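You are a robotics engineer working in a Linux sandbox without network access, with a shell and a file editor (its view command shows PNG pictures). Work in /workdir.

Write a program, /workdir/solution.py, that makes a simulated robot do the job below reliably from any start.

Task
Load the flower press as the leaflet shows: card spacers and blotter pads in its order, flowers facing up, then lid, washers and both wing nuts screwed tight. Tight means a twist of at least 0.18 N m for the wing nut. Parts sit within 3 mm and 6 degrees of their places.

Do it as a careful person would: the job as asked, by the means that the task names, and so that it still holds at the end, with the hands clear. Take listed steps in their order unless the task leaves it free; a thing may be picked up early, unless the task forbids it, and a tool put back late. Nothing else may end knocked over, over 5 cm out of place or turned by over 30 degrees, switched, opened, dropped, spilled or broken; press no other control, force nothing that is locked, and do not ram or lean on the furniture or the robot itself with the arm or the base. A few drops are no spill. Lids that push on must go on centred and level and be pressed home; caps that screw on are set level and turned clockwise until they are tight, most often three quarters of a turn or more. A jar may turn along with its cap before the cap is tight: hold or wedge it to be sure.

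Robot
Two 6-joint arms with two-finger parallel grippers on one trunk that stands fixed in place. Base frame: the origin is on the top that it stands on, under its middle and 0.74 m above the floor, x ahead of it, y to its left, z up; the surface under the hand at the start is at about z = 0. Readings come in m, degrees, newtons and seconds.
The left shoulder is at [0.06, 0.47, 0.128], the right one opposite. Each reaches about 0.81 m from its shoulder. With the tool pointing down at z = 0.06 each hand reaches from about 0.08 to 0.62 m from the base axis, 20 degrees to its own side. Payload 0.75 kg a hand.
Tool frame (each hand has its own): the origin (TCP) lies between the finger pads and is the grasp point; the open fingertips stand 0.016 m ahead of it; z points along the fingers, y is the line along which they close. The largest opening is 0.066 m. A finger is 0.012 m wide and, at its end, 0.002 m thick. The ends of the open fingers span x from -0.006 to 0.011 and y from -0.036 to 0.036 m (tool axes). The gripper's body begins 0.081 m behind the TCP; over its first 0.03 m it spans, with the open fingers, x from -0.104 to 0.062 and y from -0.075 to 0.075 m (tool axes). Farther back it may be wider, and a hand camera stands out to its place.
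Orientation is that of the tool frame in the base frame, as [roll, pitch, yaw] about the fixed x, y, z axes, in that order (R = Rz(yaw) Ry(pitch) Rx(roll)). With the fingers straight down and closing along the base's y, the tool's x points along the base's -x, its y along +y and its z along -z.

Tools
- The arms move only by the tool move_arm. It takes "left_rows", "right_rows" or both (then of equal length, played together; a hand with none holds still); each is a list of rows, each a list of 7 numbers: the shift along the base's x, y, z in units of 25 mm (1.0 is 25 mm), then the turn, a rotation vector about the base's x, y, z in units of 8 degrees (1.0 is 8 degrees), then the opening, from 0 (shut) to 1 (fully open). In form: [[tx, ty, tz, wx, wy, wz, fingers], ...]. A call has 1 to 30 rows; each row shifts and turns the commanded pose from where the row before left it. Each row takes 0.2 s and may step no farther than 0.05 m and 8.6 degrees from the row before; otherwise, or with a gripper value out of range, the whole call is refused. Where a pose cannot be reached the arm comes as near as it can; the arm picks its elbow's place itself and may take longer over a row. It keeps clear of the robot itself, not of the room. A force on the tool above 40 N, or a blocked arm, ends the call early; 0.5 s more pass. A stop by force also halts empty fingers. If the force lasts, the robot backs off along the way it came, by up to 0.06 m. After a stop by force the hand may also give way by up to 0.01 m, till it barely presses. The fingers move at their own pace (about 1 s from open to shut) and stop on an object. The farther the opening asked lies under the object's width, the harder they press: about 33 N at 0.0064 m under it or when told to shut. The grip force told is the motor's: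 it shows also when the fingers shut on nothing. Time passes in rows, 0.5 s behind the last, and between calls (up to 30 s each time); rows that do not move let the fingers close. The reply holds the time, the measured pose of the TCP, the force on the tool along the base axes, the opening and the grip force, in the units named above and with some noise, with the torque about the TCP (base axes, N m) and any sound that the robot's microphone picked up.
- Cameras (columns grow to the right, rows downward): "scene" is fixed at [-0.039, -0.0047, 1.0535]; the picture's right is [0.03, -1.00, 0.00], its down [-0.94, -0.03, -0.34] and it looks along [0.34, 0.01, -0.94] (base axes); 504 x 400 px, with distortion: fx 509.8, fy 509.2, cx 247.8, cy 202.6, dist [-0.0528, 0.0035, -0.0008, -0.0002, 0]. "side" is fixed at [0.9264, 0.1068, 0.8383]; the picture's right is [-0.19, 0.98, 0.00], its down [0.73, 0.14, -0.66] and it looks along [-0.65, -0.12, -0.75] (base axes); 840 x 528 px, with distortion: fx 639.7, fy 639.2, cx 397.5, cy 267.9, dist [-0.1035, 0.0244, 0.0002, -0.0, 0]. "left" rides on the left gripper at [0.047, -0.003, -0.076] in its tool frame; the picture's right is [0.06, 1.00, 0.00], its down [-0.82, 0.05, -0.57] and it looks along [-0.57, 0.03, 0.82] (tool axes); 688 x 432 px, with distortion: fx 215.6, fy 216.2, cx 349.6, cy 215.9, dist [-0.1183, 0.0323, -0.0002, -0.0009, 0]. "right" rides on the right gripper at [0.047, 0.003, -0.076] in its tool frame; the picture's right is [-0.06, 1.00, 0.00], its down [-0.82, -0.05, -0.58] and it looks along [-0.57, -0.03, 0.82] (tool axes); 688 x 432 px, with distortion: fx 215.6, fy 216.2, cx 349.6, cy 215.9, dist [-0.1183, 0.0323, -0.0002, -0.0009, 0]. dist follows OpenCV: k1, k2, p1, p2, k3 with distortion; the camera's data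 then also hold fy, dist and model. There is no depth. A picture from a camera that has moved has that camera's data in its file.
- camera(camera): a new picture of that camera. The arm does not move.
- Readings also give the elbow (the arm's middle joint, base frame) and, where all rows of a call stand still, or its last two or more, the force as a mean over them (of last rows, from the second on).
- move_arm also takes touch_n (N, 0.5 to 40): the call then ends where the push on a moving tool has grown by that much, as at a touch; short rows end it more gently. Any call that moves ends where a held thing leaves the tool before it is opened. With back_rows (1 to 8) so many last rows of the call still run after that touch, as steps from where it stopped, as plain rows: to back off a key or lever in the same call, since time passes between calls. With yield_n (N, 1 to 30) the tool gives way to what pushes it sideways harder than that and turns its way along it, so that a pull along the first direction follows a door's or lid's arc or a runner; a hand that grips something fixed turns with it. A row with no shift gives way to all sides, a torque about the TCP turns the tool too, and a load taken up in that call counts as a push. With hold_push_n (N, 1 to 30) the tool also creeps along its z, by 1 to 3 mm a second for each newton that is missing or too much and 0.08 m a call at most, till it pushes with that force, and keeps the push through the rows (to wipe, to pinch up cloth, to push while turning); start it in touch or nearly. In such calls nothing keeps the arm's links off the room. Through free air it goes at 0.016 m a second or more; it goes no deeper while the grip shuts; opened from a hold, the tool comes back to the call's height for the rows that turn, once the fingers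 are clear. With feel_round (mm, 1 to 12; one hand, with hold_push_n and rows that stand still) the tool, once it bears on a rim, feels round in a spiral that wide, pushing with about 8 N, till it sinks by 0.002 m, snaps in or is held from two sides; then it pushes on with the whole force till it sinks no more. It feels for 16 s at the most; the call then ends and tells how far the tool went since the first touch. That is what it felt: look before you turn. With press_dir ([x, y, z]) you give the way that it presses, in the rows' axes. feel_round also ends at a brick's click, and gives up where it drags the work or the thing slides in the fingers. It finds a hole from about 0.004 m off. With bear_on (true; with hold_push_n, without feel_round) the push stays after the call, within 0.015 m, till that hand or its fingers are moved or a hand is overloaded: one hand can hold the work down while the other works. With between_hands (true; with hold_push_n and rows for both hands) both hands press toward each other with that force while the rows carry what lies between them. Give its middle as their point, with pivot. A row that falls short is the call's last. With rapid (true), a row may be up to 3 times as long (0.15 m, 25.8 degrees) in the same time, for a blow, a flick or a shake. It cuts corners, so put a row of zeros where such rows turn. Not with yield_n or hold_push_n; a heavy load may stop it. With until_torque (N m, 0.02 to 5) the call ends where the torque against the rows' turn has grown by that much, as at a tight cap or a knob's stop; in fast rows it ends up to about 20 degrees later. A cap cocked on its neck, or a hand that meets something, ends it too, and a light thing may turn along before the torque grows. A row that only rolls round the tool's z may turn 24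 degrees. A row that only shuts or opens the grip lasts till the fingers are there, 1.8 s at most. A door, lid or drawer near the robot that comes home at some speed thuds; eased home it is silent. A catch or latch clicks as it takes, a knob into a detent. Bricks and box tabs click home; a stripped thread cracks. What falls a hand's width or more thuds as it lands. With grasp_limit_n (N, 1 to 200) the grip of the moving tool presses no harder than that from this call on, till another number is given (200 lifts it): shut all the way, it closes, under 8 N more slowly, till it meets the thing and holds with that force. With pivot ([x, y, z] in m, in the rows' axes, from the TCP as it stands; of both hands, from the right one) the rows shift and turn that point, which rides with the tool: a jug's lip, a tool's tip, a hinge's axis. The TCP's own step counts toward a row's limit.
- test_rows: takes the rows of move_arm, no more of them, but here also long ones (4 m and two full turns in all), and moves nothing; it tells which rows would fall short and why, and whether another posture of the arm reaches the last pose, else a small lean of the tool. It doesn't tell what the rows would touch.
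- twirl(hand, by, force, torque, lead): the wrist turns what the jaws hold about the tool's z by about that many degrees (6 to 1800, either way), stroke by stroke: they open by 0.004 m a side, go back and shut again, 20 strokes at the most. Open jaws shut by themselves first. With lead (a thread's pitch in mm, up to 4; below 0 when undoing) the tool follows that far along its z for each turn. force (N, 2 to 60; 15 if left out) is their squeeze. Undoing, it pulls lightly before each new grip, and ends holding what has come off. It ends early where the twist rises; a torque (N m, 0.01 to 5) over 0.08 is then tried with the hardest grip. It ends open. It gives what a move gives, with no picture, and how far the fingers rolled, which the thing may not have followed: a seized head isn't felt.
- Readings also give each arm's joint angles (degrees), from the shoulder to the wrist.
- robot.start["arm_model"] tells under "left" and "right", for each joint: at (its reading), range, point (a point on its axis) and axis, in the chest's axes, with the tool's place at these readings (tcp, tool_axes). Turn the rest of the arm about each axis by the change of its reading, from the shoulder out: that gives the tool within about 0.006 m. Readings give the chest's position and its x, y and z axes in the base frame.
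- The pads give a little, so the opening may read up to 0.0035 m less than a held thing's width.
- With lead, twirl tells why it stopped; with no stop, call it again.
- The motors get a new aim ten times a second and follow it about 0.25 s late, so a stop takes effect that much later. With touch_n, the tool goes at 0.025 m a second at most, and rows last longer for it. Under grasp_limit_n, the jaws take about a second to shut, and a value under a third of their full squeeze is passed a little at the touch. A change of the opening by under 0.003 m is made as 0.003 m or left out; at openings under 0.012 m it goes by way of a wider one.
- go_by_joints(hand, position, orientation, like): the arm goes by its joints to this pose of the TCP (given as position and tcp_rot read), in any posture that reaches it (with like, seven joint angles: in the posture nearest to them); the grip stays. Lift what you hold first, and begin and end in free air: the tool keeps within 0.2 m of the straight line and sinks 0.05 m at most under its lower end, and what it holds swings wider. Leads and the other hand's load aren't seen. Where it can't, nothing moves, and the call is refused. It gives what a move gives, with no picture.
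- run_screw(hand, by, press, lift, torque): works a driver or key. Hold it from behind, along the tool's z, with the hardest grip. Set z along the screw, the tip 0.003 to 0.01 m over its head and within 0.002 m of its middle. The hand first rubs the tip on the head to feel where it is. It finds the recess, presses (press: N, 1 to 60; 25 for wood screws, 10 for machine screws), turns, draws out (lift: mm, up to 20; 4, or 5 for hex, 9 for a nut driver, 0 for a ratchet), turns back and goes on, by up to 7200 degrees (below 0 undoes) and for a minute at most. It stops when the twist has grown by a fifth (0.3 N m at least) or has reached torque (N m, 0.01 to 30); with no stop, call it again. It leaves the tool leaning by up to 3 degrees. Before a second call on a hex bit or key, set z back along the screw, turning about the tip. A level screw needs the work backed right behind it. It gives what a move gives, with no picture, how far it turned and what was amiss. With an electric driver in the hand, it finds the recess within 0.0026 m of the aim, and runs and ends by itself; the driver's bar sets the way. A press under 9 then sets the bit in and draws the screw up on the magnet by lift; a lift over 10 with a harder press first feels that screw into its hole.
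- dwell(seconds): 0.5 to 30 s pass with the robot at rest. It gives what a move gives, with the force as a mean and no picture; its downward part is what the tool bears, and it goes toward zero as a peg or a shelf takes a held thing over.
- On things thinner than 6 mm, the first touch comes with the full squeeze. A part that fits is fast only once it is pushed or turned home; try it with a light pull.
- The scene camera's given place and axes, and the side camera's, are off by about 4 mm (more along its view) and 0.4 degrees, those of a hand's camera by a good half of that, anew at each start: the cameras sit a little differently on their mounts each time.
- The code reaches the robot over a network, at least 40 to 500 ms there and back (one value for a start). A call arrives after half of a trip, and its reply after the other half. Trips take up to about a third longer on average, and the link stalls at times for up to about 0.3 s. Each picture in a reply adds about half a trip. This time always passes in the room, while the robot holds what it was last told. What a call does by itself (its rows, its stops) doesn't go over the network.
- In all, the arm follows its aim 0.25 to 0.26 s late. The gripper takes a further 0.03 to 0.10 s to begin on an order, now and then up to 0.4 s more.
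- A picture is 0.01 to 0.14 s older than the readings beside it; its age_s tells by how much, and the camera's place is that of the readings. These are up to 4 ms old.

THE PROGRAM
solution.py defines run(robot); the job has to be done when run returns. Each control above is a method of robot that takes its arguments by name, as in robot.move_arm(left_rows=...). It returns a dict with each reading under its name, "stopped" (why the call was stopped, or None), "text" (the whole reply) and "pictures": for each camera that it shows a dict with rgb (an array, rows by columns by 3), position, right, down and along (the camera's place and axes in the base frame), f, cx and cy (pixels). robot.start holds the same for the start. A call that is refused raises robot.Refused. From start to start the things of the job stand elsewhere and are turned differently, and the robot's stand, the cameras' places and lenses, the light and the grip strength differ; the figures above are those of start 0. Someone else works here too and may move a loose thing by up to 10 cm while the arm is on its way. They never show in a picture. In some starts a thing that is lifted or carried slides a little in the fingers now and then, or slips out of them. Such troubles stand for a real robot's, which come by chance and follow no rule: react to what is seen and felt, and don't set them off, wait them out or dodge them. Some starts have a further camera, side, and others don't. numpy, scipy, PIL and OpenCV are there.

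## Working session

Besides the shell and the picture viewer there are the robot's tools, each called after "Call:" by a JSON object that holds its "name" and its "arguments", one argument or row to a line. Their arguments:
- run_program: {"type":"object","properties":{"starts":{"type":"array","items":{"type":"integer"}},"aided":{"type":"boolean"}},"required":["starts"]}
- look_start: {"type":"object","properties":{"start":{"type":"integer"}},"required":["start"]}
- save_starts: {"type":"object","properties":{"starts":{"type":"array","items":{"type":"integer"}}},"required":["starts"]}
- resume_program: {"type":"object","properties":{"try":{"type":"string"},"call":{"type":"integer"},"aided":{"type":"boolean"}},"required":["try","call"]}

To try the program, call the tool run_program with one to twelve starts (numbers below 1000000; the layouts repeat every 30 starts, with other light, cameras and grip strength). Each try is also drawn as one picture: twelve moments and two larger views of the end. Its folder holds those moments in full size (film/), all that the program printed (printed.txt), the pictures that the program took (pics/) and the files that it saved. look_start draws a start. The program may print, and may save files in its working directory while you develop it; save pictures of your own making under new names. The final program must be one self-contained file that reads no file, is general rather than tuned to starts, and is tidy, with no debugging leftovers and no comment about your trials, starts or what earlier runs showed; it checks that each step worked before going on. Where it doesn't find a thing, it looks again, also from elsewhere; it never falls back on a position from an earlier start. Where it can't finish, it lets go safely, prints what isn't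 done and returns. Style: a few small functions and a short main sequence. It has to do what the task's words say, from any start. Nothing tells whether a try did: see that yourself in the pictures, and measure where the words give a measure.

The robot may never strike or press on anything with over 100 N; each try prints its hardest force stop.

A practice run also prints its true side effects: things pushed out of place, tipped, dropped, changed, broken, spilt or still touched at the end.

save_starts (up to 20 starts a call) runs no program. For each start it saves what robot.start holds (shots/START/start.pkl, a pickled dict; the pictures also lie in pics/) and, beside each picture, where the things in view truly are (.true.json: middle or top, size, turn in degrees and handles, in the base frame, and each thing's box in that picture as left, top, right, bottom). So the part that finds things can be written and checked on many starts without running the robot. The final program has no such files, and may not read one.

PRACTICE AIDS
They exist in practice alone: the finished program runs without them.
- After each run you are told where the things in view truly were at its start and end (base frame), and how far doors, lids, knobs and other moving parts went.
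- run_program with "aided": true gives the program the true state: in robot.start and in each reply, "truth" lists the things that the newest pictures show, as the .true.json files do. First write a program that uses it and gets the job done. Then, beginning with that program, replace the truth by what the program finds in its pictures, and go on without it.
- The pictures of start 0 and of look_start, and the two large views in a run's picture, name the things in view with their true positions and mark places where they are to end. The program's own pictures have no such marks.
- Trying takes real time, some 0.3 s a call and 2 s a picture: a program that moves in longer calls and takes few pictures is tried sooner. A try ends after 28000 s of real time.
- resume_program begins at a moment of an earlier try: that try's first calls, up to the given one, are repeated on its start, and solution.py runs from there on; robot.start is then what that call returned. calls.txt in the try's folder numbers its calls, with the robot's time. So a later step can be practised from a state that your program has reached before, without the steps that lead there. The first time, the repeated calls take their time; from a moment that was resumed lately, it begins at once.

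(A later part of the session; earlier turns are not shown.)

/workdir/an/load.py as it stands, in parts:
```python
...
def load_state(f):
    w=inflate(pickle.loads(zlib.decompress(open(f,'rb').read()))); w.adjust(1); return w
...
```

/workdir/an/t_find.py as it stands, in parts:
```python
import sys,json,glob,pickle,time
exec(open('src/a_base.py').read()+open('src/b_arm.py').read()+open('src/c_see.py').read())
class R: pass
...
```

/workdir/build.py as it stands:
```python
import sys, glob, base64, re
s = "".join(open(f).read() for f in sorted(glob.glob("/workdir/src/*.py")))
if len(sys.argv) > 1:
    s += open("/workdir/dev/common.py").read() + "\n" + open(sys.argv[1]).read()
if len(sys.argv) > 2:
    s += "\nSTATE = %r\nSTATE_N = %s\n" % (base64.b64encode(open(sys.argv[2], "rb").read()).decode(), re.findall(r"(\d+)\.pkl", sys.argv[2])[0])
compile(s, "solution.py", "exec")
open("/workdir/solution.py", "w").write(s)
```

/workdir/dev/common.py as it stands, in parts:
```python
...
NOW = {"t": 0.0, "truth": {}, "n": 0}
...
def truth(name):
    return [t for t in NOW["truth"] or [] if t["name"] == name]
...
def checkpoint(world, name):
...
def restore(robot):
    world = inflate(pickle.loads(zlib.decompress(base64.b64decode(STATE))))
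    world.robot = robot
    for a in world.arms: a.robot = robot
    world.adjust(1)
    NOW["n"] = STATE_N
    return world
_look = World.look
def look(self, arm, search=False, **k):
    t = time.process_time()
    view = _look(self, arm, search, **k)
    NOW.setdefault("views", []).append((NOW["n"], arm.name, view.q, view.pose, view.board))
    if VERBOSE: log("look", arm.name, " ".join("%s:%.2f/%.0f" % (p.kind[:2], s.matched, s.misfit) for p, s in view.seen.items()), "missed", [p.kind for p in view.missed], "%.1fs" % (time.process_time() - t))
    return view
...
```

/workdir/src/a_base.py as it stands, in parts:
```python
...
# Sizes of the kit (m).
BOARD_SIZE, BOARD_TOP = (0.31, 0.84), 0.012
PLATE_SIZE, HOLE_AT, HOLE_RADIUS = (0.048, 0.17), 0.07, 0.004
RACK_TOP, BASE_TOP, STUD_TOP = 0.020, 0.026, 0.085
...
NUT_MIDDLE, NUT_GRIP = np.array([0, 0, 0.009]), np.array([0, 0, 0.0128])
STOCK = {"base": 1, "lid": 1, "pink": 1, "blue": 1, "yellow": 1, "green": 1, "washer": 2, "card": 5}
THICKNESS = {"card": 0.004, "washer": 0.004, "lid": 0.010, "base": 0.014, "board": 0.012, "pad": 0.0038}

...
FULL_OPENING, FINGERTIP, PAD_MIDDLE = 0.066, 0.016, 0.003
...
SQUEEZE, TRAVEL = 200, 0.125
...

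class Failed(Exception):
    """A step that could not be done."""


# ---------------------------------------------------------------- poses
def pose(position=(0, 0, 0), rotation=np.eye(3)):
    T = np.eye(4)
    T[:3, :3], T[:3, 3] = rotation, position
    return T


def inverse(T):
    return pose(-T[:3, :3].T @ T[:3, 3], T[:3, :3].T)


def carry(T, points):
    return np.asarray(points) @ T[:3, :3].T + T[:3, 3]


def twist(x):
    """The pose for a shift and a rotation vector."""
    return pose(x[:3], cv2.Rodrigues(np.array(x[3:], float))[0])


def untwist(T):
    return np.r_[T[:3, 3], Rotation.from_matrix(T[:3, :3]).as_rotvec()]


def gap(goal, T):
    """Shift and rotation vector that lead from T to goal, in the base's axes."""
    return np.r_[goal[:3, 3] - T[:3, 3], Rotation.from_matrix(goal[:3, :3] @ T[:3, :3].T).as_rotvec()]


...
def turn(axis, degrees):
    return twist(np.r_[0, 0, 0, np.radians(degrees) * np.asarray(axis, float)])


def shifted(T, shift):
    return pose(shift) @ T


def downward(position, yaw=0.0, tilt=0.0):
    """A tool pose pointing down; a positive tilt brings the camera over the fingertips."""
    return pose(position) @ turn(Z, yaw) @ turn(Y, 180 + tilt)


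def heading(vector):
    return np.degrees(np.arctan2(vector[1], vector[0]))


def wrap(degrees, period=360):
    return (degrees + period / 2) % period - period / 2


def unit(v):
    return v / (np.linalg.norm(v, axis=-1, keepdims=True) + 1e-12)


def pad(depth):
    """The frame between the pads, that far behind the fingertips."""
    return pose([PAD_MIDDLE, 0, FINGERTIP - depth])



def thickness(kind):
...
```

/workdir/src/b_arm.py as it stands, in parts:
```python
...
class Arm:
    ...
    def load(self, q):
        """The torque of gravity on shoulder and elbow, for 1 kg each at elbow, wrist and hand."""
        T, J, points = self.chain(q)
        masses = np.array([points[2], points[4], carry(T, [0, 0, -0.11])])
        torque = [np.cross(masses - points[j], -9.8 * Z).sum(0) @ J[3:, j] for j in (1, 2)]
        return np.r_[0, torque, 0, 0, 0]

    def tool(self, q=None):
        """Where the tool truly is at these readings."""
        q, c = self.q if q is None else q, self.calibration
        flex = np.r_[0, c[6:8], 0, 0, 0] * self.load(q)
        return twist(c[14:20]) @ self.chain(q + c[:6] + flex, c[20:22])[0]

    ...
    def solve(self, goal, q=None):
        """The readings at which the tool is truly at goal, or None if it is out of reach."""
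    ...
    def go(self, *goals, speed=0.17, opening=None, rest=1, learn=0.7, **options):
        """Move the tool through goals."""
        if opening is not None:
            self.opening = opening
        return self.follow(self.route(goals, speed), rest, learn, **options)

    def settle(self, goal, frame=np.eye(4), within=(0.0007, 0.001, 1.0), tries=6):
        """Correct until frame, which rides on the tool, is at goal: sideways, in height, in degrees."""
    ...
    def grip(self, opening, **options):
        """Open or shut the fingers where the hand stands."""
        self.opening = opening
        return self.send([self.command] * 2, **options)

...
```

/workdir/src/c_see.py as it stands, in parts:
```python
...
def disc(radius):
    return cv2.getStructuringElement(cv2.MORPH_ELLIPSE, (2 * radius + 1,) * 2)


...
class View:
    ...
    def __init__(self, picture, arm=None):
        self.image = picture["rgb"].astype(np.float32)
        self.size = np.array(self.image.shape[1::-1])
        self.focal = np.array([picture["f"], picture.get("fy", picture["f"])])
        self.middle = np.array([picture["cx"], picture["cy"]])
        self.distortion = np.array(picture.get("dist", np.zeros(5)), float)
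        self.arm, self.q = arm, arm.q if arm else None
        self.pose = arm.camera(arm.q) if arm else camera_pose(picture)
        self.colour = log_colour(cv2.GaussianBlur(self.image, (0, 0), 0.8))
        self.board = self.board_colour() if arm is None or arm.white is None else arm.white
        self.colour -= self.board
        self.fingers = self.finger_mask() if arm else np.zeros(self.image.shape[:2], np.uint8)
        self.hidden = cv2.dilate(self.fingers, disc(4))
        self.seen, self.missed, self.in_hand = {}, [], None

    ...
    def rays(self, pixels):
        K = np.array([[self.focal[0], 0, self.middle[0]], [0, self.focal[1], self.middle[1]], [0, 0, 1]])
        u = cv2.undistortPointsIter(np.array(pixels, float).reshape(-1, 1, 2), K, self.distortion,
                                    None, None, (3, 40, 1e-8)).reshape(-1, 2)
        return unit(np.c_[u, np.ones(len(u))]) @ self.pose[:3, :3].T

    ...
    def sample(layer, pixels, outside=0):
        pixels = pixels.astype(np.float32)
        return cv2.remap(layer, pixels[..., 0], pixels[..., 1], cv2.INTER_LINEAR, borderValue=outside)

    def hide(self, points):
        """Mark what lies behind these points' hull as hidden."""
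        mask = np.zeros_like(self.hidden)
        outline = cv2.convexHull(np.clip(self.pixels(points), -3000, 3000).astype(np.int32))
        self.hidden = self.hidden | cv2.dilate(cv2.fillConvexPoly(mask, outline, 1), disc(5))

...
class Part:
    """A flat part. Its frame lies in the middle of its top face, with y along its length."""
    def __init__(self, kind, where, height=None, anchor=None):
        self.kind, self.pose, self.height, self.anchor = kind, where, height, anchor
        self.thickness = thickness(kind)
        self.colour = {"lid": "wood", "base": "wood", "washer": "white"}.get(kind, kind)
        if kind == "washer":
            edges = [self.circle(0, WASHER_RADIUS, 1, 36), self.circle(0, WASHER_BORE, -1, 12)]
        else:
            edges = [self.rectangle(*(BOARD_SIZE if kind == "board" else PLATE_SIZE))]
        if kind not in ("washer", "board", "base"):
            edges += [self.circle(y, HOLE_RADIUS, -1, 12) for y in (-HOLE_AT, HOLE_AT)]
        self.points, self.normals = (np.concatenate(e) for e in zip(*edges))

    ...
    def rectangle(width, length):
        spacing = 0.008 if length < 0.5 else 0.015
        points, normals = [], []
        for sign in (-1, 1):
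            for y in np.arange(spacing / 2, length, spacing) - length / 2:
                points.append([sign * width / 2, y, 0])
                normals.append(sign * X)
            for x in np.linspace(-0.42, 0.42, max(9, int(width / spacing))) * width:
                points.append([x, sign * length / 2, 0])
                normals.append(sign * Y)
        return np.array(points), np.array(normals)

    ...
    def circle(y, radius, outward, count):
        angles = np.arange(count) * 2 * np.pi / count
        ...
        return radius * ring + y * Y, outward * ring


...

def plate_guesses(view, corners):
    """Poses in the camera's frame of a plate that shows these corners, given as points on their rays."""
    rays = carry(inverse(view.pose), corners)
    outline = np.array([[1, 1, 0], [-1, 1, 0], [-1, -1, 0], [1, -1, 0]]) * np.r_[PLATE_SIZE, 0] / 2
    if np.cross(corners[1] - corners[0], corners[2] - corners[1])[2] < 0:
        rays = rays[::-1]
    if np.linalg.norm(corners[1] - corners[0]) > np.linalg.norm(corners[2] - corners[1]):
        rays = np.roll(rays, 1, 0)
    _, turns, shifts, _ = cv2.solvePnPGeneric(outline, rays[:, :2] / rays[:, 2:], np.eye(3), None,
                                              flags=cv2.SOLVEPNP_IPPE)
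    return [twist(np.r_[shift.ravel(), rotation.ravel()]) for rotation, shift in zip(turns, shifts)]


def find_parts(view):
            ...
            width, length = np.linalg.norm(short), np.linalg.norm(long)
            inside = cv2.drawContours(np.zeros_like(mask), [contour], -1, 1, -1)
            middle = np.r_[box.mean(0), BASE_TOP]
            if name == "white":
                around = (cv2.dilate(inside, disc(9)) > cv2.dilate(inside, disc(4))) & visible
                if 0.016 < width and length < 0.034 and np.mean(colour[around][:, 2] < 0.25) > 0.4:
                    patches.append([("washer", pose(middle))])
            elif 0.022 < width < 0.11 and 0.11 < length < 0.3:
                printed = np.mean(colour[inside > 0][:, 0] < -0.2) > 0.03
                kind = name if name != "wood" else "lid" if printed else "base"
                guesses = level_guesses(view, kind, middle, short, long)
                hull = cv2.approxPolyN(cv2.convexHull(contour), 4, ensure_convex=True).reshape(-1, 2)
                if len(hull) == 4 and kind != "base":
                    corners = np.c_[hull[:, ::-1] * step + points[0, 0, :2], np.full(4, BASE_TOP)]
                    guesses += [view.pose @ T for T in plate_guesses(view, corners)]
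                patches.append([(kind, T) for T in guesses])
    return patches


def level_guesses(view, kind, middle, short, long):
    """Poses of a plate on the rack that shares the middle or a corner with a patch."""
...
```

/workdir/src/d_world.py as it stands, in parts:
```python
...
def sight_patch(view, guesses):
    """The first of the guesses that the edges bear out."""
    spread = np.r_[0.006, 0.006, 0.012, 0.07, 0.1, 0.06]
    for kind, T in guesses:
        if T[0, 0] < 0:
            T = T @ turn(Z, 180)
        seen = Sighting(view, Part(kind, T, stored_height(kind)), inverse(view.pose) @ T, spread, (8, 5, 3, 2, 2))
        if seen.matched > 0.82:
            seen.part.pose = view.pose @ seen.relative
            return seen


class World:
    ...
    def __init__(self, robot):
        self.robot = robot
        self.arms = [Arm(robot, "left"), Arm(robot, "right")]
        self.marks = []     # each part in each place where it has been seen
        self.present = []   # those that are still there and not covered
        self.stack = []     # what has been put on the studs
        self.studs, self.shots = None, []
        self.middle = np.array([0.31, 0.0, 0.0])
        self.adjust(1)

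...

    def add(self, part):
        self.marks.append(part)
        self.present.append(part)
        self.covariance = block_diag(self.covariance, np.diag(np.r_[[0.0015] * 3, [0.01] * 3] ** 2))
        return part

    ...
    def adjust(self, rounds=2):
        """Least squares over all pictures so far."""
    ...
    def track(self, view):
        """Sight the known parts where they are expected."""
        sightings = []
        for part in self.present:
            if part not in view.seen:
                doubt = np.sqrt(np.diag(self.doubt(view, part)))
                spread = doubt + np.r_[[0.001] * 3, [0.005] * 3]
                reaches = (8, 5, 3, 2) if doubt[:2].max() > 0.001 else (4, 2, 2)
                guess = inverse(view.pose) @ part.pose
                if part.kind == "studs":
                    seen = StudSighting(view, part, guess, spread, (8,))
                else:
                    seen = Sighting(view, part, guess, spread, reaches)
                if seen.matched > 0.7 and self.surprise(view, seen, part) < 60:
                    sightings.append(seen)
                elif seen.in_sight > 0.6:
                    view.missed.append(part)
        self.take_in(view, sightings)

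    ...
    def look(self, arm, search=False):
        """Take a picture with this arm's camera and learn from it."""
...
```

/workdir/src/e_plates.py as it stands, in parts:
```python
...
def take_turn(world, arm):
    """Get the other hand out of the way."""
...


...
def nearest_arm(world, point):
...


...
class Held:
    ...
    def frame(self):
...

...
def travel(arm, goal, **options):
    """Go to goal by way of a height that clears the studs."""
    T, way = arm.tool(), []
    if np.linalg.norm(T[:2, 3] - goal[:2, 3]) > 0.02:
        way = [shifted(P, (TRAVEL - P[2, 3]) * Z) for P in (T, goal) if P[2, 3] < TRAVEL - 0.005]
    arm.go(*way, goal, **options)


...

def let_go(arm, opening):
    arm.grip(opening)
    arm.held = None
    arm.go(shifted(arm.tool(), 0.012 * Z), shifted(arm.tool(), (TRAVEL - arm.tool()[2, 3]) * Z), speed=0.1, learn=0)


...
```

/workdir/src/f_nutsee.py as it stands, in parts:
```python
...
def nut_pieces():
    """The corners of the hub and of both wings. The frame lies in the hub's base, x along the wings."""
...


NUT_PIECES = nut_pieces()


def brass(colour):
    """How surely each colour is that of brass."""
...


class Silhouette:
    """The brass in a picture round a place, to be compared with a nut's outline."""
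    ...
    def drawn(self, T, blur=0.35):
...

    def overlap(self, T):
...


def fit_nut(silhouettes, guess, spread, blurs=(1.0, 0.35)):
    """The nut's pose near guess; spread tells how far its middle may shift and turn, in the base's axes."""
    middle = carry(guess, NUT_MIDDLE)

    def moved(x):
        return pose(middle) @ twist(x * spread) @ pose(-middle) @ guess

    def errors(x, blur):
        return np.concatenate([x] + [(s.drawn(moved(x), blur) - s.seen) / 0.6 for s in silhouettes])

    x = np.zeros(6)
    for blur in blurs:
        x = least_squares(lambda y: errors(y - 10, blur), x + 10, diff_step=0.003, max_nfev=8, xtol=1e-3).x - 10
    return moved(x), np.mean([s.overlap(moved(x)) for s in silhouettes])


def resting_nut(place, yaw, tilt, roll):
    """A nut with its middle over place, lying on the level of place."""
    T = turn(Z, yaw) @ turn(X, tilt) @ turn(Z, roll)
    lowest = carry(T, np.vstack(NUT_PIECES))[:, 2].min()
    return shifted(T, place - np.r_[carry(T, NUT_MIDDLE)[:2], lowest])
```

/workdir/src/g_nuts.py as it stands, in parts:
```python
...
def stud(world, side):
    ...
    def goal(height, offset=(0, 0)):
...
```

View /workdir/v/a.png

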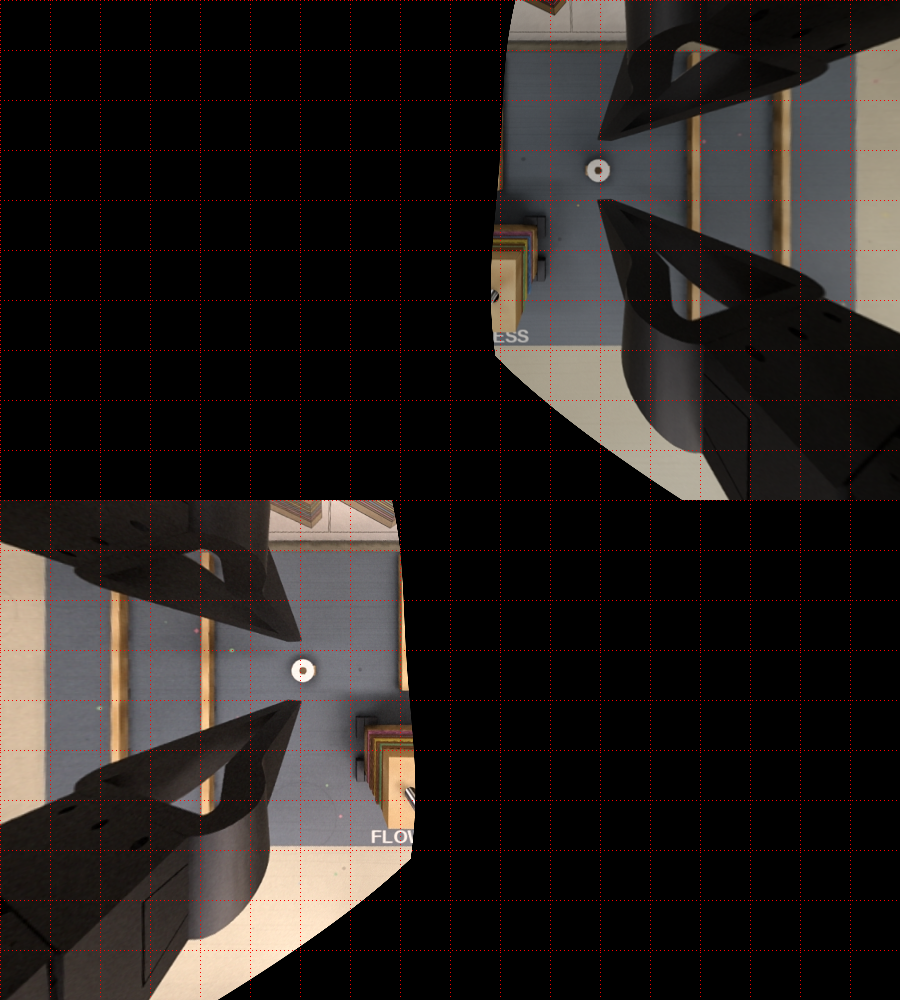

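```bash
cd /workdir; git init -q . 2>/dev/null; printf 'runs\nshots\nv\npics\nstart0\n' > .gitignore; git add -A >/dev/null; git -c user.name=a -c user.email=a@b commit -qm "plates and washers" ; python3 - <<'E'
import re
def sub(f,a,b):
    s=open(f).read(); assert a in s,(f,a); open(f,'w').write(s.replace(a,b,1))
sub('src/a_base.py','BOARD_SIZE, BOARD_TOP = (0.31, 0.84), 0.012\n','BOARD_SIZE, BOARD_TOP, BOARD_AHEAD, RAILS_AT = (0.31, 0.84), 0.012, 0.05, (0.246, 0.334)\n')
sub('src/a_base.py','STOCK =','NUT_RESTS = [(115, 0), (98, 15), (98, -15), (80, 35), (80, -35), (0, 0)]\nSTOCK =')
sub('src/a_base.py',', "board": 0.012, "pad"',', "pad"')
sub('src/c_see.py','self.rectangle(*(BOARD_SIZE if kind == "board" else PLATE_SIZE))','self.rectangle(*PLATE_SIZE)')
sub('src/c_see.py','("washer", "board", "base")','("washer", "base")')
sub('src/c_see.py','        spacing = 0.008 if length < 0.5 else 0.015\n        points, normals = [], []','        points, normals, spacing = [], [], 0.008')
sub('src/c_see.py','max(9, int(width / spacing))','9')
sub('src/c_see.py','''                printed = np.mean(colour[inside > 0][:, 0] < -0.2) > 0.03
                kind = name if name != "wood" else "lid" if printed else "base"
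                guesses = level_guesses(view, kind, middle, short, long)
                hull = cv2.approxPolyN(cv2.convexHull(contour), 4, ensure_convex=True).reshape(-1, 2)
                if len(hull) == 4 and kind != "base":
                    corners = np.c_[hull[:, ::-1] * step + points[0, 0, :2], np.full(4, BASE_TOP)]
                    guesses += [view.pose @ T for T in plate_guesses(view, corners)]
                patches.append([(kind, T) for T in guesses])
''','''                kinds = ["lid", "base"] if name == "wood" else [name]
                guesses = [(kind, T) for kind in kinds for T in level_guesses(view, kind, middle, short, long)]
                hull = cv2.approxPolyN(cv2.convexHull(contour), 4, ensure_convex=True).reshape(-1, 2)
                if len(hull) == 4:
                    corners = np.c_[hull[:, ::-1] * step + points[0, 0, :2], np.full(4, BASE_TOP)]
                    guesses += [(kinds[0], view.pose @ T) for T in plate_guesses(view, corners)]
                patches.append(guesses)
''')
sub('src/c_see.py','def plate_guesses(','''def wooden_kind(view, T):
    """The lid bears a print, the base none; None if too little of the plate is in sight."""
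    x, y = np.meshgrid(np.arange(-0.018, 0.018, 0.0015), np.arange(-0.06, 0.06, 0.0015))
    pixels = view.pixels(carry(T, np.dstack([x, y, 0 * x])))
    visible = view.sample(view.hidden, pixels, 1) == 0
    printed = (view.sample(view.colour, pixels)[..., 0] < -0.1) & visible
    return "lid" if printed.mean() > 0.04 else "base" if visible.mean() > 0.65 else None


def plate_guesses(''')
sub('src/d_world.py','''            seen.part.pose = view.pose @ seen.relative
            return seen
''','''            seen.part.pose = view.pose @ seen.relative
            if kind not in ("lid", "base") or wooden_kind(view, seen.part.pose) == kind:
                return seen
''')
sub('src/e_plates.py','''    if np.linalg.norm(T[:2, 3] - goal[:2, 3]) > 0.02:
''','''    if np.linalg.norm(T[:2, 3] - goal[:2, 3]) > 0.02 or np.linalg.norm(gap(goal, T)[3:]) > 0.3:
''')
sub('src/e_plates.py','''def let_go(arm, opening):
    arm.grip(opening)
    arm.held = None
    arm.go(shifted(arm.tool(), 0.012 * Z), shifted(arm.tool(), (TRAVEL - arm.tool()[2, 3]) * Z), speed=0.1, learn=0)
''','''def let_go(arm, opening, height=TRAVEL):
    arm.grip(opening)
    arm.held = None
    arm.go(shifted(arm.tool(), 0.012 * Z), at_height(arm.tool(), height), speed=0.1, learn=0)
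''')
sub('src/a_base.py','def downward(','''def at_height(T, height):
    return shifted(T, (height - T[2, 3]) * Z)


def downward(''')
sub('src/a_base.py','''    return pose([PAD_MIDDLE, 0, FINGERTIP - depth])


''','''    return pose([PAD_MIDDLE, 0, FINGERTIP - depth])

''')
sub('src/f_nutsee.py','NUT_PIECES = nut_pieces()\n','NUT_PIECES = nut_pieces()\nNUT_POINTS = np.vstack(NUT_PIECES)\n')
sub('src/f_nutsee.py','def fit_nut(silhouettes, guess, spread, blurs=(1.0, 0.35)):','def fit_nut(silhouettes, guess, spread, level=None):')
sub('src/f_nutsee.py','''        return np.concatenate([x] + [(s.drawn(moved(x), blur) - s.seen) / 0.6 for s in silhouettes])
''','''        T = moved(x)
        lift = 0 if level is None else (carry(T, NUT_POINTS)[:, 2].min() - level) / 2e-4
        return np.concatenate([x, [lift]] + [(s.drawn(T, blur) - s.seen) / 0.6 for s in silhouettes])
''')
sub('src/f_nutsee.py','for blur in blurs:','for blur in (1.0, 0.35):')
sub('src/f_nutsee.py','np.vstack(NUT_PIECES))[:, 2]','NUT_POINTS)[:, 2]')
E
cat >> src/f_nutsee.py <<'E'


def press_corners(world, height):
    """The corners of the stack at this height."""
    x, y = np.array(PLATE_SIZE) / 2 + 0.001
    return carry(at_height(world.studs.pose, height), [[x, y, 0], [-x, y, 0], [-x, -y, 0], [x, -y, 0]])


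def hide_kit(world, view):
    """Hide what might pass for brass: the pads, the sides of the stack, the nuts on the studs."""
    before, top = view.hidden, press_corners(world, world.top())
    view.hide(np.r_[top, press_corners(world, BOARD_TOP)])
    lid = cv2.fillConvexPoly(np.zeros_like(before), np.clip(view.pixels(top), -3000, 3000).astype(np.int32), 1)
    view.hidden = np.where(lid, before, view.hidden)
    for part in world.present:
        if part not in world.stack and part.kind not in ("studs", "washer"):
            view.hide(carry(part.pose, part.points))
    for side in world.fastened:
        view.hide(Part.circle(0, 0.017, 1, 12)[0] + stud(world, side) + 0.005 * Z)


def brass_spots(world, view):
    """The places of brass patches that have a nut's size, with the patches' areas."""
    mask = cv2.morphologyEx(((brass(view.colour) > 0.5) & (view.hidden == 0)).astype(np.uint8), cv2.MORPH_CLOSE, disc(2))
    _, _, stats, middles = cv2.connectedComponentsWithStats(mask)
    eye, spots = view.pose[:3, 3], []
    for area, middle in zip(stats[1:, 4], middles[1:]):
        ray, right, down = view.rays(middle + [[0, 0], [1, 0], [0, 1]])
        for level in (world.top(), BOARD_TOP, 0.0):
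            distance = (level + 0.007 - eye[2]) / min(ray[2], -0.01)
            place = eye + distance * ray
            if ground(world, place) >= level:
                break
        area = area * np.linalg.norm(np.cross(right - ray, down - ray)) * distance ** 2
        ahead = place[0] - world.middle[0]
        if ray[2] < -0.5 and 1e-4 < area < 9e-4 and -0.3 < ahead < 0.2 and abs(place[1]) < 0.6:
            spots.append((place, area))
    return spots


def locate_nut(world, views, place, known=None):
    """The pose of the nut that best explains the brass round place, and how well."""
    place = np.r_[place[:2], ground(world, place)]
    silhouettes = [Silhouette(view, place + 0.007 * Z) for view in views]
    guesses = [resting_nut(place, yaw, *rest) for rest in NUT_RESTS for yaw in range(0, 360, 20)]
    guesses = sorted(guesses, key=lambda T: -sum(s.overlap(T) for s in silhouettes))[:3]
    guesses = guesses if known is None else [known] + guesses[:2]
    return max((fit_nut(silhouettes, T, np.r_[[0.004] * 3, [0.3] * 3], place[2]) for T in guesses), key=lambda f: f[1])
E
cat > src/e2_room.py <<'E'

# ---------------------------------------------------------------- room for the hand

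def board_pose(world):
    return world.stack[0].pose @ pose(BOARD_AHEAD * X)


def ground(world, point):
    """The height of the stack, the board or the table, whichever is under the point."""
    for T, size, top in ((world.studs.pose, PLATE_SIZE, world.top()), (board_pose(world), BOARD_SIZE, BOARD_TOP)):
        if np.all(np.abs(carry(inverse(T), point)[:2]) < np.array(size) / 2):
            return top
    return 0.0


def obstacles(world, nuts=()):
    """What stands on the table, as boxes: pose, half width and length, height."""
    board, press = board_pose(world), world.studs.pose
    boxes = [(board, np.array(BOARD_SIZE) / 2, BOARD_TOP), (press, np.array(PLATE_SIZE) / 2 + 0.001, world.top()),
             (pose(), (0.045, 0.045), 1.0), (pose(), (2, 2), 0.0)]
    for side in (-1, 1):
        boxes += [(board @ pose(side * y * Y), (BOARD_SIZE[0] / 2, 0.004), RACK_TOP) for y in RAILS_AT]
        boxes += [(press @ pose(side * 0.082 * Y), (0.034, 0.012), RACK_TOP + 0.002)]
        reach, rise = (0.018, 0.012) if side in world.fastened else (0.005, 0)
        boxes += [(pose(stud(world, side)), (reach, reach), STUD_TOP + rise)]
    for arm in world.arms:
        boxes += [(pose(arm.points[0]), (0.06, 0.06), 0.2), (pose(arm.points[0]), (0.09, 0.09), 0.025)]
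    return boxes + [(pose(place), (0.014, 0.014), place[2] + 0.008) for place in nuts]


def hand_points(opening):
    """Points on the fingers, the gripper's body and its camera."""
    fingers = [[PAD_MIDDLE + a * (0.0055 + 0.3 * d), b * min(opening / 2 + c * (0.002 + 0.45 * d), 0.075), FINGERTIP - d]
               for d in np.arange(0, 0.1, 0.004) for a in (-1, 0, 1) for b in (-1, 1) for c in (0, 1)]
    body = [[x, y, z] for x in np.linspace(-0.104, 0.062, 17) for y in np.linspace(-0.075, 0.075, 16)
            for z in (-0.081, -0.111)]
    camera = [[x, y, z] for x, z in ((0.045, -0.07), (0.066, -0.062), (0.073, -0.072), (0.08, -0.083))
              for y in np.linspace(-0.022, 0.022, 5)]
    return np.array(fingers + body + camera)


def clear(boxes, T, points, margin=0.002):
    """Whether the hand's points keep off the boxes; the fingertips alone may touch a top."""
    margins = margin + 0.06 * (FINGERTIP - points[:, 2])
    points = carry(T, points)
    for where, half, top in boxes:
        beside = (np.abs(carry(inverse(where), points)[:, :2]) - half).max(1)
        if np.any((beside < margins) & (points[:, 2] - top < margins - margin - 0.0015)):
            return False
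    return True
E
python3 - <<'E'
def sub(f,a,b):
    s=open(f).read(); assert a in s,(f,a); open(f,'w').write(s.replace(a,b,1))
sub('/workdir/src/d_world.py','''    def add(self, part):''','''    def top(self):
        """The height of the uppermost plate on the studs."""
        return max(part.height for part in self.stack if part.kind != "washer")

    def add(self, part):''')
sub('/workdir/src/d_world.py','''        self.studs, self.shots = None, []
''','''        self.fastened = []  # the sides whose stud bears a nut
        self.studs, self.shots = None, []
''')
sub('/workdir/src/d_world.py','''                elif seen.in_sight > 0.6:
                    view.missed.append(part)
''','')
sub('/workdir/src/c_see.py','self.seen, self.missed, self.in_hand = {}, [], None','self.seen, self.in_hand = {}, None')
sub('/workdir/dev/common.py',' "missed", [p.kind for p in view.missed],','')
E
mv src/e2_room.py src/e_room.py; ls src
```

```text
a_base.py
b_arm.py
c_see.py
d_world.py
e_plates.py
e_room.py
f_nutsee.py
g_nuts.pybash: git: command not found
bash: git: command not found
```

```bash
cd /workdir; mv src/g_nuts.py src/g_washers.py; cat > src/h_nuts.py <<'E'


# ---------------------------------------------------------------- setting the nuts upright

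class HeldNut(Held):
    """A wing nut between the fingers."""

    def __init__(self, arm, where):
        self.arm, self.relative, self.bottom = arm, inverse(arm.camera()) @ where, 0.0

    def measure(self, view):
        guess, tool = view.pose @ self.relative, self.arm.tool(view.q)
        silhouettes = [Silhouette(view, carry(guess, NUT_MIDDLE))]
        pivot = pose(carry(guess, NUT_GRIP), tool[:3, :3])
        spread = np.r_[0.002, 0.001, 0.00015, 0.02, 0.03, 0.1]
        best, self.fit = None, 0.0
        for swing in (0, -25, 25, -55, 55):
            T, fit = fit_nut(silhouettes, pivot @ turn(Y, swing) @ inverse(pivot) @ guess, spread, axes=tool[:3, :3])
            log("in hand", swing, fit, untwist(inverse(guess) @ T) * 1e3)
            if fit > self.fit + 0.03:
                best, self.fit = T, fit
            if self.fit > 0.8:
                break
        if self.fit > 0.6:
            self.relative = inverse(view.pose) @ best
        view.hide(carry(view.pose @ self.relative, NUT_POINTS))
        return self.fit > 0.6


def slant(T):
    """The angle between a frame's z axis and the vertical."""
    return np.degrees(np.arccos(np.clip(T[2, 2], -1, 1)))


def look_for_nuts(world, arm):
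    """Take a picture and note where it shows loose nuts."""
    view = world.look(arm)
    hide_kit(world, view)
    for place, area in brass_spots(world, view):
        others = [known for known in world.nuts if np.linalg.norm(known[:2] - place[:2]) > 0.018]
        if area > 2e-4 or len(others) == len(world.nuts):
            world.nuts = others + [place]
    log("nuts", [p * 1e3 for p in world.nuts])
    return view


def nuts_apart_from(world, place):
    return [other for other in world.nuts if np.linalg.norm(other[:2] - place[:2]) > 0.018]


def next_nut(world, side):
    """The place of the nut to be used next: one on the lid, else the one nearest to the stud's side."""
    for x, y, z, yaw, tilt in NUT_LOOKOUTS:
        for arm in sorted(world.arms, key=lambda arm: -arm.side * side):
            if not world.nuts:
                take_turn(world, arm)
                travel(arm, downward(world.middle + [x, y * arm.side, z], yaw * arm.side, tilt), speed=0.22)
                look_for_nuts(world, arm)
    if not world.nuts:
        raise Failed("no wing nut is to be seen")
    return max(world.nuts, key=lambda place: 10 * (place[2] > world.top()) + place[1] * side)


def nut_grasps(arm, nut, level):
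    """Tool poses on a nut, best first: by the wing tips so that it can be set upright, or anyhow."""
    wings, grip = nut[:3, 0], carry(nut, NUT_GRIP)
    yaw = heading(wings) + 90
    tips = np.array([[PAD_MIDDLE + x, y, FINGERTIP] for x in (-0.0055, 0.0055) for y in (-0.02, 0.02)])

    def lowered(T):
        T = T @ pose([-0.001, 0, 0.002 - FINGERTIP])
        return shifted(T, (level - carry(T, tips)[:, 2].min()) * Z)

    if slant(nut) < 20:
        yaw = heading(grip - arm.points[0]) + 60
        yaw += wrap(heading(wings) + 90 - yaw, 180)
        for flip in (0, 180):
            yield downward(grip, yaw + flip) @ pose([-0.001, 0, 0.007 - FINGERTIP])
    else:
        yaw += 180 * (abs(wrap(yaw - heading(nut[:3, 2]))) > 90)
        rise = np.degrees(np.arcsin(wings[2])) * np.sign(wings @ downward(grip, yaw)[:3, 1])
        for lean in np.arange(np.clip(slant(nut) - 90, 0, 20), slant(nut) - 108, -4):
            yield lowered(downward(grip, yaw, 0) @ turn(X, np.clip(rise, -15, 15) - rise) @ turn(Y, lean))
    for lean in (0, -12, 12, -22, 22):
        for off in (90, 270, 0, 180, 70, 110, 250, 290, 20, 160, 200, 340, 45, 135, 225, 315):
            T = downward(carry(nut, NUT_GRIP if off % 180 == 0 else 0.006 * Z), yaw + off, lean)
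            across = carry(inverse(T) @ nut, NUT_POINTS)[:, 1]
            yield lowered(T @ pose((across.max() + across.min()) / 2 * Y))


def nut_grasp(world, arm, nut):
    """The best grasp that the hand has room and reach for, with the opening for it."""
    middle = carry(nut, NUT_MIDDLE)
    boxes = obstacles(world, nuts_apart_from(world, middle))
    for T in nut_grasps(arm, nut, ground(world, middle)):
        opening = np.ptp(carry(inverse(T) @ nut, NUT_POINTS)[:, 1]) + 0.009
        if clear(boxes, T, hand_points(opening)) and all(arm.solve(P) is not None for P in (T, at_height(T, TRAVEL))):
            return T, opening
    raise Failed("there is no room to grasp a wing nut")


def pick_nut(world, arm, place):
    """Take the nut that lies at about this place; whether the fingers hold it."""
    take_turn(world, arm)
    yaw = heading(place - arm.points[0]) + 45 * arm.side
    travel(arm, downward(np.r_[place[:2], TRAVEL] + 0.03 * unit(arm.points[0] - place) * [1, 1, 0], yaw, 12),
           opening=FULL_OPENING)
    world.nuts = nuts_apart_from(world, place)
    views, nut = [look_for_nuts(world, arm)], None
    near = [other for other in world.nuts if np.linalg.norm(other[:2] - place[:2]) < 0.025]
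    if not near:
        return False
    place = min(near, key=lambda other: np.linalg.norm(other - place))
    for height in (0.04, 0.014, None):
        nut, fit = locate_nut(world, views, place, nut)
        place = carry(nut, NUT_MIDDLE)
        log("nut", place * 1e3, "tilt", slant(nut), "axis", heading(nut[:3, 2]), "roll", np.degrees(np.arcsin(nut[2, 0])), "fit", fit)
        if fit < 0.6:
            world.nuts = nuts_apart_from(world, place)
            travel(arm, at_height(arm.tool(), max(TRAVEL, arm.tool()[2, 3])))
            return False
        grasp, opening = nut_grasp(world, arm, nut)
        log("grasp yaw", heading(grasp[:3, 1]) - 90, "lean", 180 - slant(grasp), "opening", opening)
        if height:
            travel(arm, shifted(grasp, height * Z), opening=opening, speed=0.12)
            views.append(look_for_nuts(world, arm))
    travel(arm, shifted(grasp, 0.006 * Z), opening=opening, speed=0.06)
    arm.settle(shifted(grasp, 0.006 * Z), within=(0.0012, 0.001, 1.0), tries=4)
    arm.go(shifted(grasp, -0.0015 * (slant(nut) > 20) * Z), speed=0.03, learn=0)
    arm.grip(0.0, grasp_limit_n=SQUEEZE)
    arm.rest()
    log("gripped nut", arm.width, gap(grasp, arm.tool()) * 1e3, arm.force)
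    offset = carry(inverse(arm.tool()) @ inverse(np.eye(4)), carry(grasp, [0, 0, FINGERTIP]))[1]
    arm.held = HeldNut(arm, shifted(nut, -offset * arm.tool()[:3, 1]))
    world.nuts = nuts_apart_from(world, place)
    arm.go(shifted(arm.tool(), 0.02 * Z), at_height(arm.tool(), TRAVEL), speed=0.1, learn=0)
    if arm.width > 0.006 and world.look(arm).in_hand:
        return True
    log("lost nut", arm.width)
    return False


def over(held, rotation, spot):
    """The tool's pose with this rotation at which the held nut hangs just above spot."""
    nut = rotation @ held.frame()
    lowest = np.r_[carry(nut, NUT_MIDDLE)[:2], carry(nut, NUT_POINTS)[:, 2].min() - 0.001]
    return shifted(rotation, spot - lowest)


def lid_poses(world, arm, side):
    """Tool poses that set the held nut on the lid, so nearly upright that it falls on its base."""
    axis = arm.held.frame()[:3, 2]
    upright = np.degrees(np.arctan2(axis[0], -axis[2]))
    for tilt in np.clip(upright, -82, 66) - np.sign(upright) * np.arange(0, 30, 3):
        for along in (0.025, 0.012, 0.0):
            for yaw in (-30, -20, -42) if tilt < 0 else (150, 160, 138):
                spot = carry(at_height(world.studs.pose, world.top()), along * side * Y)
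                T = over(arm.held, downward((0, 0, 0), yaw * arm.side, tilt), spot)
                if slant(T @ arm.held.frame()) < 32:
                    yield T


def table_poses(world, arm):
    """Tool poses that lay the held nut on the open table, if possible with its wings toward the arm's side."""
    for direction in (90, 45, 135, 0, -90):
        for y in (0.20, 0.13, 0.27):
            spot = np.array([world.middle[0] + BOARD_AHEAD - BOARD_SIZE[0] / 2 - 0.045, y * arm.side, 0])
            turned = turn(Z, direction * arm.side - heading(arm.held.pose()[:3, 2]))
            if all(np.linalg.norm(other[:2] - spot[:2]) > 0.06 for other in world.nuts):
                yield over(arm.held, turned @ pose(rotation=arm.tool()[:3, :3]), spot)


def set_nut_down(world, arm, side):
    """Set the held nut upright on the lid, or else lay it where it is easier to take."""
    opening = min(arm.width + 0.012, FULL_OPENING)
    boxes, points = obstacles(world, world.nuts), hand_points(opening)
    for T in [*lid_poses(world, arm, side), *table_poses(world, arm)]:
        above = at_height(T, TRAVEL + 0.0007 * (180 - slant(T)))
        if clear(boxes, shifted(T, 0.002 * Z), points) and all(arm.solve(P) is not None for P in (T, above)):
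            break
    else:
        raise Failed("there is no room to put a wing nut down")
    spot = carry(T @ arm.held.frame(), NUT_MIDDLE) * [1, 1, 0]
    spot[2] = ground(world, spot)
    log("set down", spot * 1e3, "lean", 180 - slant(T), "nut", slant(T @ arm.held.frame()), np.degrees(arm.solve(T)))
    arm.go(above, speed=0.17)
    if world.look(arm).in_hand:
        T = over(arm.held, pose(rotation=T[:3, :3]), spot)
        arm.go(shifted(T, 0.008 * Z), speed=0.08)
        arm.settle(shifted(T, 0.008 * Z), within=(0.002, 0.001, 1.5), tries=3)
        arm.go(T, speed=0.02, learn=0)
        log("down", gap(T, arm.tool()) * 1e3, arm.force, slant(arm.held.pose()))
        world.nuts.append(spot + 0.007 * Z)
        let_go(arm, opening, above[2, 3])
    else:
        log("lost nut", arm.width)
        raise Failed("lost")
E
python3 - <<'E'
def sub(f,a,b):
    s=open(f).read(); assert a in s,(f,a); open(f,'w').write(s.replace(a,b,1))
sub('src/f_nutsee.py','def fit_nut(silhouettes, guess, spread, level=None):','def fit_nut(silhouettes, guess, spread, level=None, axes=np.eye(3)):')
sub('src/f_nutsee.py',"""may shift and turn, in the base's axes.\"\"\"
    middle = carry(guess, NUT_MIDDLE)""","""may shift and turn along the axes.\"\"\"
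    middle = pose(carry(guess, NUT_MIDDLE), axes)""")
sub('src/f_nutsee.py','pose(middle) @ twist(x * spread) @ pose(-middle) @ guess','middle @ twist(x * spread) @ inverse(middle) @ guess')
sub('src/d_world.py','''        self.fastened = []''','''        self.nuts = []      # the places of loose wing nuts
        self.fastened = []''')
sub('src/a_base.py','\n\n\nclass Failed','''
NUT_LOOKOUTS = [(-0.04, 0.07, 0.16, 20, 5), (-0.02, 0.24, 0.17, -20, 12), (0.06, 0.10, 0.17, 90, 15),
                (0.08, 0.30, 0.15, 90, 15), (-0.12, 0.20, 0.17, 90, 10)]


class Failed''')
sub('src/h_nuts.py','carry(inverse(arm.tool()) @ inverse(np.eye(4)), carry','carry(inverse(arm.tool()), carry')
sub('dev/common.py','    world.adjust(1)\n    NOW','    world.adjust(1)\n    world.__dict__.setdefault("nuts", []); world.__dict__.setdefault("fastened", [])\n    NOW')
E
cat > dev/t5.py <<'E'
def main(robot):
    global VERBOSE
    VERBOSE = False
    world = restore(robot)
    side = -1
    for k in range(4):
        place = next_nut(world, side)
        on_lid = place[2] > world.top()
        arm = nearest_arm(world, place)
        if not pick_nut(world, arm, place):
            let_go(arm, FULL_OPENING); continue
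        log("truth", truth("wing nut"))
        if on_lid and slant(arm.held.pose()) < 10:
            break
        set_nut_down(world, arm, side)
    checkpoint(world, "nut")
E
python3 build.py dev/t5.py runs/013_start2/state_washers_387.pkl; tail -3 runs/013_start2/calls.txt; head -3 runs/013_start2/calls.txt
cat > an/nutgrasp.py <<'E'
__name__='x'
exec(open('/workdir/an/load.py').read())
import collections
log=lambda *a:None
w=load_state('runs/013_start2/state_washers_387.pkl'); w.nuts=[]; w.fastened=[]
b=w.stack[0].pose[:3,3]*[1,1,0]
for dx,dy,rest in [(-.045,-.031,(115,0)),(-.124,-.35,(98,15)),(-.125,0,(98,15)),(-.12,0,(115,0)),(-.117,-.158,(80,35)),(-.07,0,(115,0)),(-.169,.06,(98,15)),(0,.119,(115,0)),(-.13,.298,(98,15))]:
    out=[]
    for yaw in range(0,360,30):
        p=b+[dx,dy,0]; p[2]=ground(w,p); N=resting_nut(p,yaw,*rest); arm=nearest_arm(w,p)
        try:
            T,o=nut_grasp(w,arm,N)
            arm.q=arm.solve(T); arm.held=HeldNut(arm,N); arm.width=o-.01
            boxes,points=obstacles(w),hand_points(arm.width+.012); res=[]
            for side in (-1,1):
                r='-'
                for P in [*lid_poses(w,arm,side),*table_poses(w,arm)]:
                    above=at_height(P,TRAVEL+.0007*(180-slant(P)))
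                    if clear(boxes,shifted(P,.002*Z),points) and all(arm.solve(Q) is not None for Q in (P,above)):
                        r='%.0f'%slant(P@arm.held.frame()) if P[2,3]>.06 else 't'; break
                res.append(r)
            out.append('%.0f:%.0f/%.0f>%s'%(heading(N[:3,2]),wrap(heading(T[:3,1])-90-heading(N[:3,2])),180-slant(T),','.join(res)))
        except Failed: out.append('%.0f:X'%heading(N[:3,2]))
    print(dx,dy,rest,' '.join(out))
E
time python3 an/nutgrasp.py
```

```text
385 623.7 s move_arm
386 625.0 s dwell
387 625.4 s camera
1 0.9 s go_by_joints
2 1.9 s go_by_joints
3 4.8 s move_arm
-0.045 -0.031 (115, 0) -90:90/12>t,t -60:70/22>t,t -30:20/22>t,t -0:0/12>t,t 30:-20/22>t,t 60:-70/22>t,t 90:-90/12>t,t 120:-110/22>t,t 150:-160/22>t,t 180:0/20>13,13 -150:160/22>t,t -120:110/22>t,t
-0.124 -0.35 (98, 15) -90:88/12>t,t -60:68/12>t,t -30:18/12>22,22 -0:-2/4>15,15 30:-22/12>26,26 60:-72/12>t,t 90:-92/12>t,t 120:-112/12>t,t 150:-137/12>t,t 180:178/12>t,t -150:158/12>t,t -120:X
-0.125 0 (98, 15) -90:88/0>t,t -60:88/0>t,t -30:18/0>31,31 -0:-2/4>15,15 30:158/0>t,t 60:-92/0>t,t 90:88/0>t,t 120:-92/0>t,t 150:178/0>t,t 180:-2/8>11,11 -150:-2/8>11,11 -120:88/0>t,t
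-0.12 0 (115, 0) -90:90/0>t,t -60:70/0>t,t -30:20/0>t,t -0:0/0>t,t 30:160/0>t,t 60:-70/0>t,t 90:90/0>t,t 120:-110/0>t,t 150:-160/12>t,t 180:0/20>13,13 -150:160/12>t,t -120:110/0>t,t
-0.117 -0.158 (80, 35) -90:97/0>t,t -60:7/19>3,3 -30:7/19>3,3 -0:-13/0>16,16 30:-13/0>16,16 60:-63/0>t,t 90:-83/0>t,t 120:-103/22>t,t 150:-153/12>27,27 180:7/19>3,3 -150:7/19>3,3 -120:7/19>3,3
-0.07 0 (115, 0) -90:90/0>t,t -60:70/0>t,t -30:20/0>t,t -0:0/12>21,21 30:160/0>t,t 60:110/0>t,t 90:90/0>t,t 120:70/0>t,t 150:0/20>13,13 180:0/20>13,13 -150:-0/20>13,13 -120:110/0>t,t
-0.169 0.06 (98, 15) -90:-2/8>11,11 -60:-2/8>11,11 -30:-2/8>11,11 -0:-2/8>11,11 30:-2/8>11,11 60:-2/8>11,11 90:-2/8>11,11 120:-92/0>t,t 150:-92/0>t,t 180:-2/4>23,23 -150:88/0>t,t -120:88/0>t,t
0 0.119 (115, 0) -90:0/0>t,t -60:160/0>t,t -30:110/0>t,t -0:90/0>t,t 30:-110/0>t,t 60:0/20>13,13 90:0/20>13,13 120:160/0>t,t 150:110/0>t,t 180:90/0>t,t -150:70/0>t,t -120:20/0>t,t
-0.13 0.298 (98, 15) -90:88/0>t,t -60:88/0>t,t -30:-2/4>23,23 -0:-2/8>11,11 30:-2/8>11,11 60:88/0>t,t 90:88/0>t,t 120:88/0>t,t 150:-2/8>11,11 180:-2/8>11,11 -150:-2/8>11,11 -120:88/0>t,t
real	0m20.857s
user	0m20.738s
sys	0m0.156s
```

```bash
cd /workdir; python3 - <<'E'
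def sub(f,a,b):
    s=open(f).read(); assert a in s,(f,a); open(f,'w').write(s.replace(a,b,1))
s=open('src/e_room.py').read()
a=s.index('def obstacles'); b=s.index('def hand_points')
s=s[:a]+'''def obstacles(world, nuts=()):
    """What stands on the table, as rounded blocks: pose, half width and length, radius, height."""
    board, press = board_pose(world), world.studs.pose
    blocks = [(pose(), (2, 2), 0, 0.0), (board, np.array(BOARD_SIZE) / 2, 0, BOARD_TOP),
              (press, np.array(PLATE_SIZE) / 2, 0.001, world.top()), (pose(), (0, 0), 0.045, 1.0)]
    for side in (-1, 1):
        blocks += [(board @ pose(side * y * Y), (BOARD_SIZE[0] / 2, 0.004), 0, RACK_TOP) for y in RAILS_AT]
        blocks += [(press @ pose(side * 0.082 * Y), (0.034, 0.012), 0, RACK_TOP + 0.002)]
        radius, rise = (0.017, 0.01) if side in world.fastened else (0.004, 0)
        blocks += [(pose(stud(world, side)), (0, 0), radius, STUD_TOP + rise)]
    for arm in world.arms:
        blocks += [(pose(arm.points[0]), (0, 0), 0.055, 0.2), (pose(arm.points[0]), (0, 0), 0.095, 0.025)]
    return blocks + [(pose(place), (0, 0), 0.017, place[2] + 0.008) for place in nuts]


'''+s[b:]
a=s.index('def clear(')
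s=s[:a]+'''def clear(blocks, T, points):
    """Whether the hand's points keep off the blocks; the fingertips alone may touch a top."""
    margins = 0.06 * (FINGERTIP - points[:, 2])
    points = carry(T, points)
    for where, half, radius, top in blocks:
        beside = np.linalg.norm(np.maximum(np.abs(carry(inverse(where), points)[:, :2]) - half, 0), axis=1)
        if np.any((beside < radius + margins + 0.002) & (points[:, 2] < top + margins - 0.0015)):
            return False
    return True
'''
open('src/e_room.py','w').write(s)
E
sed -i 's/boxes/blocks/g' src/h_nuts.py
python3 build.py dev/t5.py runs/013_start2/state_washers_387.pkl; python3 an/nutgrasp.py | sed -n 2p
```

```text
-0.124 -0.35 (98, 15) -90:88/0>t,t -60:88/0>t,t -30:18/0>31,31 -0:-2/4>15,15 30:-22/0>t,t 60:-72/0>t,t 90:-92/0>t,t 120:-92/0>t,t 150:-162/0>t,t 180:178/0>t,t -150:178/0>t,t -120:108/0>t,t
```

Call:
{"name": "resume_program", "arguments": {
  "try": "013_start2",
  "call": 387,
  "aided": true
}}

```text
start 2: the program ran to its end; ended at 769 s after 72 calls; force stops 0; side effects: none; picture: runs/014_start2/film.png
truly, at the start (base frame, m): card spacer middle [0.342, 0.235, 0.022], turned -90.0 degrees; blotter pad middle [0.419, -0.345, 0.022], turned -90.0 degrees; card spacer middle [0.265, -0.345, 0.022], turned -90.0 degrees; blotter pad middle [0.265, 0.235, 0.022], turned -90.0 degrees; card spacer middle [0.496, 0.235, 0.022], turned -90.0 degrees; blotter pad middle [0.42, -0.055, 0.022], turned -90.0 degrees; card spacer middle [0.342, -0.345, 0.022], turned -90.0 degrees; blotter pad middle [0.419, 0.235, 0.022], turned -90.0 degrees; card spacer middle [0.496, -0.345, 0.022], turned -90.0 degrees; press lid middle [0.498, -0.055, 0.025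], turned -90.0 degrees; nylon washer middle [0.41, 0.092, 0.022], turned -90.0 degrees; nylon washer middle [0.41, -0.202, 0.022], turned -90.0 degrees; wing nut middle [0.285, -0.086, 0.017], turned 96.0 degrees; wing nut middle [0.206, -0.405, 0.006], turned -121.0 degrees; press base middle [0.33, -0.055, 0.049], turned -90.0 degrees; flower press board middle [0.38, -0.055, 0.01], turned -90.0 degrees
truly, at the end (base frame, m): card spacer middle [0.331, -0.057, 0.059], turned -91.0 degrees; blotter pad middle [0.331, -0.055, 0.032], turned -91.0 degrees; card spacer middle [0.329, -0.055, 0.028], turned -91.0 degrees; blotter pad middle [0.33, -0.056, 0.04], turned -90.0 degrees; card spacer middle [0.331, -0.055, 0.044], turned -91.0 degrees; blotter pad middle [0.331, -0.056, 0.047], turned -91.0 degrees; card spacer middle [0.33, -0.055, 0.036], turned -91.0 degrees; blotter pad middle [0.331, -0.057, 0.055], turned -91.0 degrees; card spacer middle [0.33, -0.055, 0.051], turned -91.0 degrees; press lid middle [0.331, -0.057, 0.066], turned -91.0 degrees; nylon washer middle [0.331, 0.014, 0.073], turned -90.0 degrees; nylon washer middle [0.33, -0.126, 0.073], turned -88.0 degrees; wing nut middle [0.285, -0.086, 0.017], turned 96.0 degrees; wing nut middle [0.183, -0.168, 0.006], turned 37.0 degrees; press base middle [0.33, -0.056, 0.049], turned -90.0 degrees; flower press board middle [0.38, -0.055, 0.01], turned -90.0 degrees
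```

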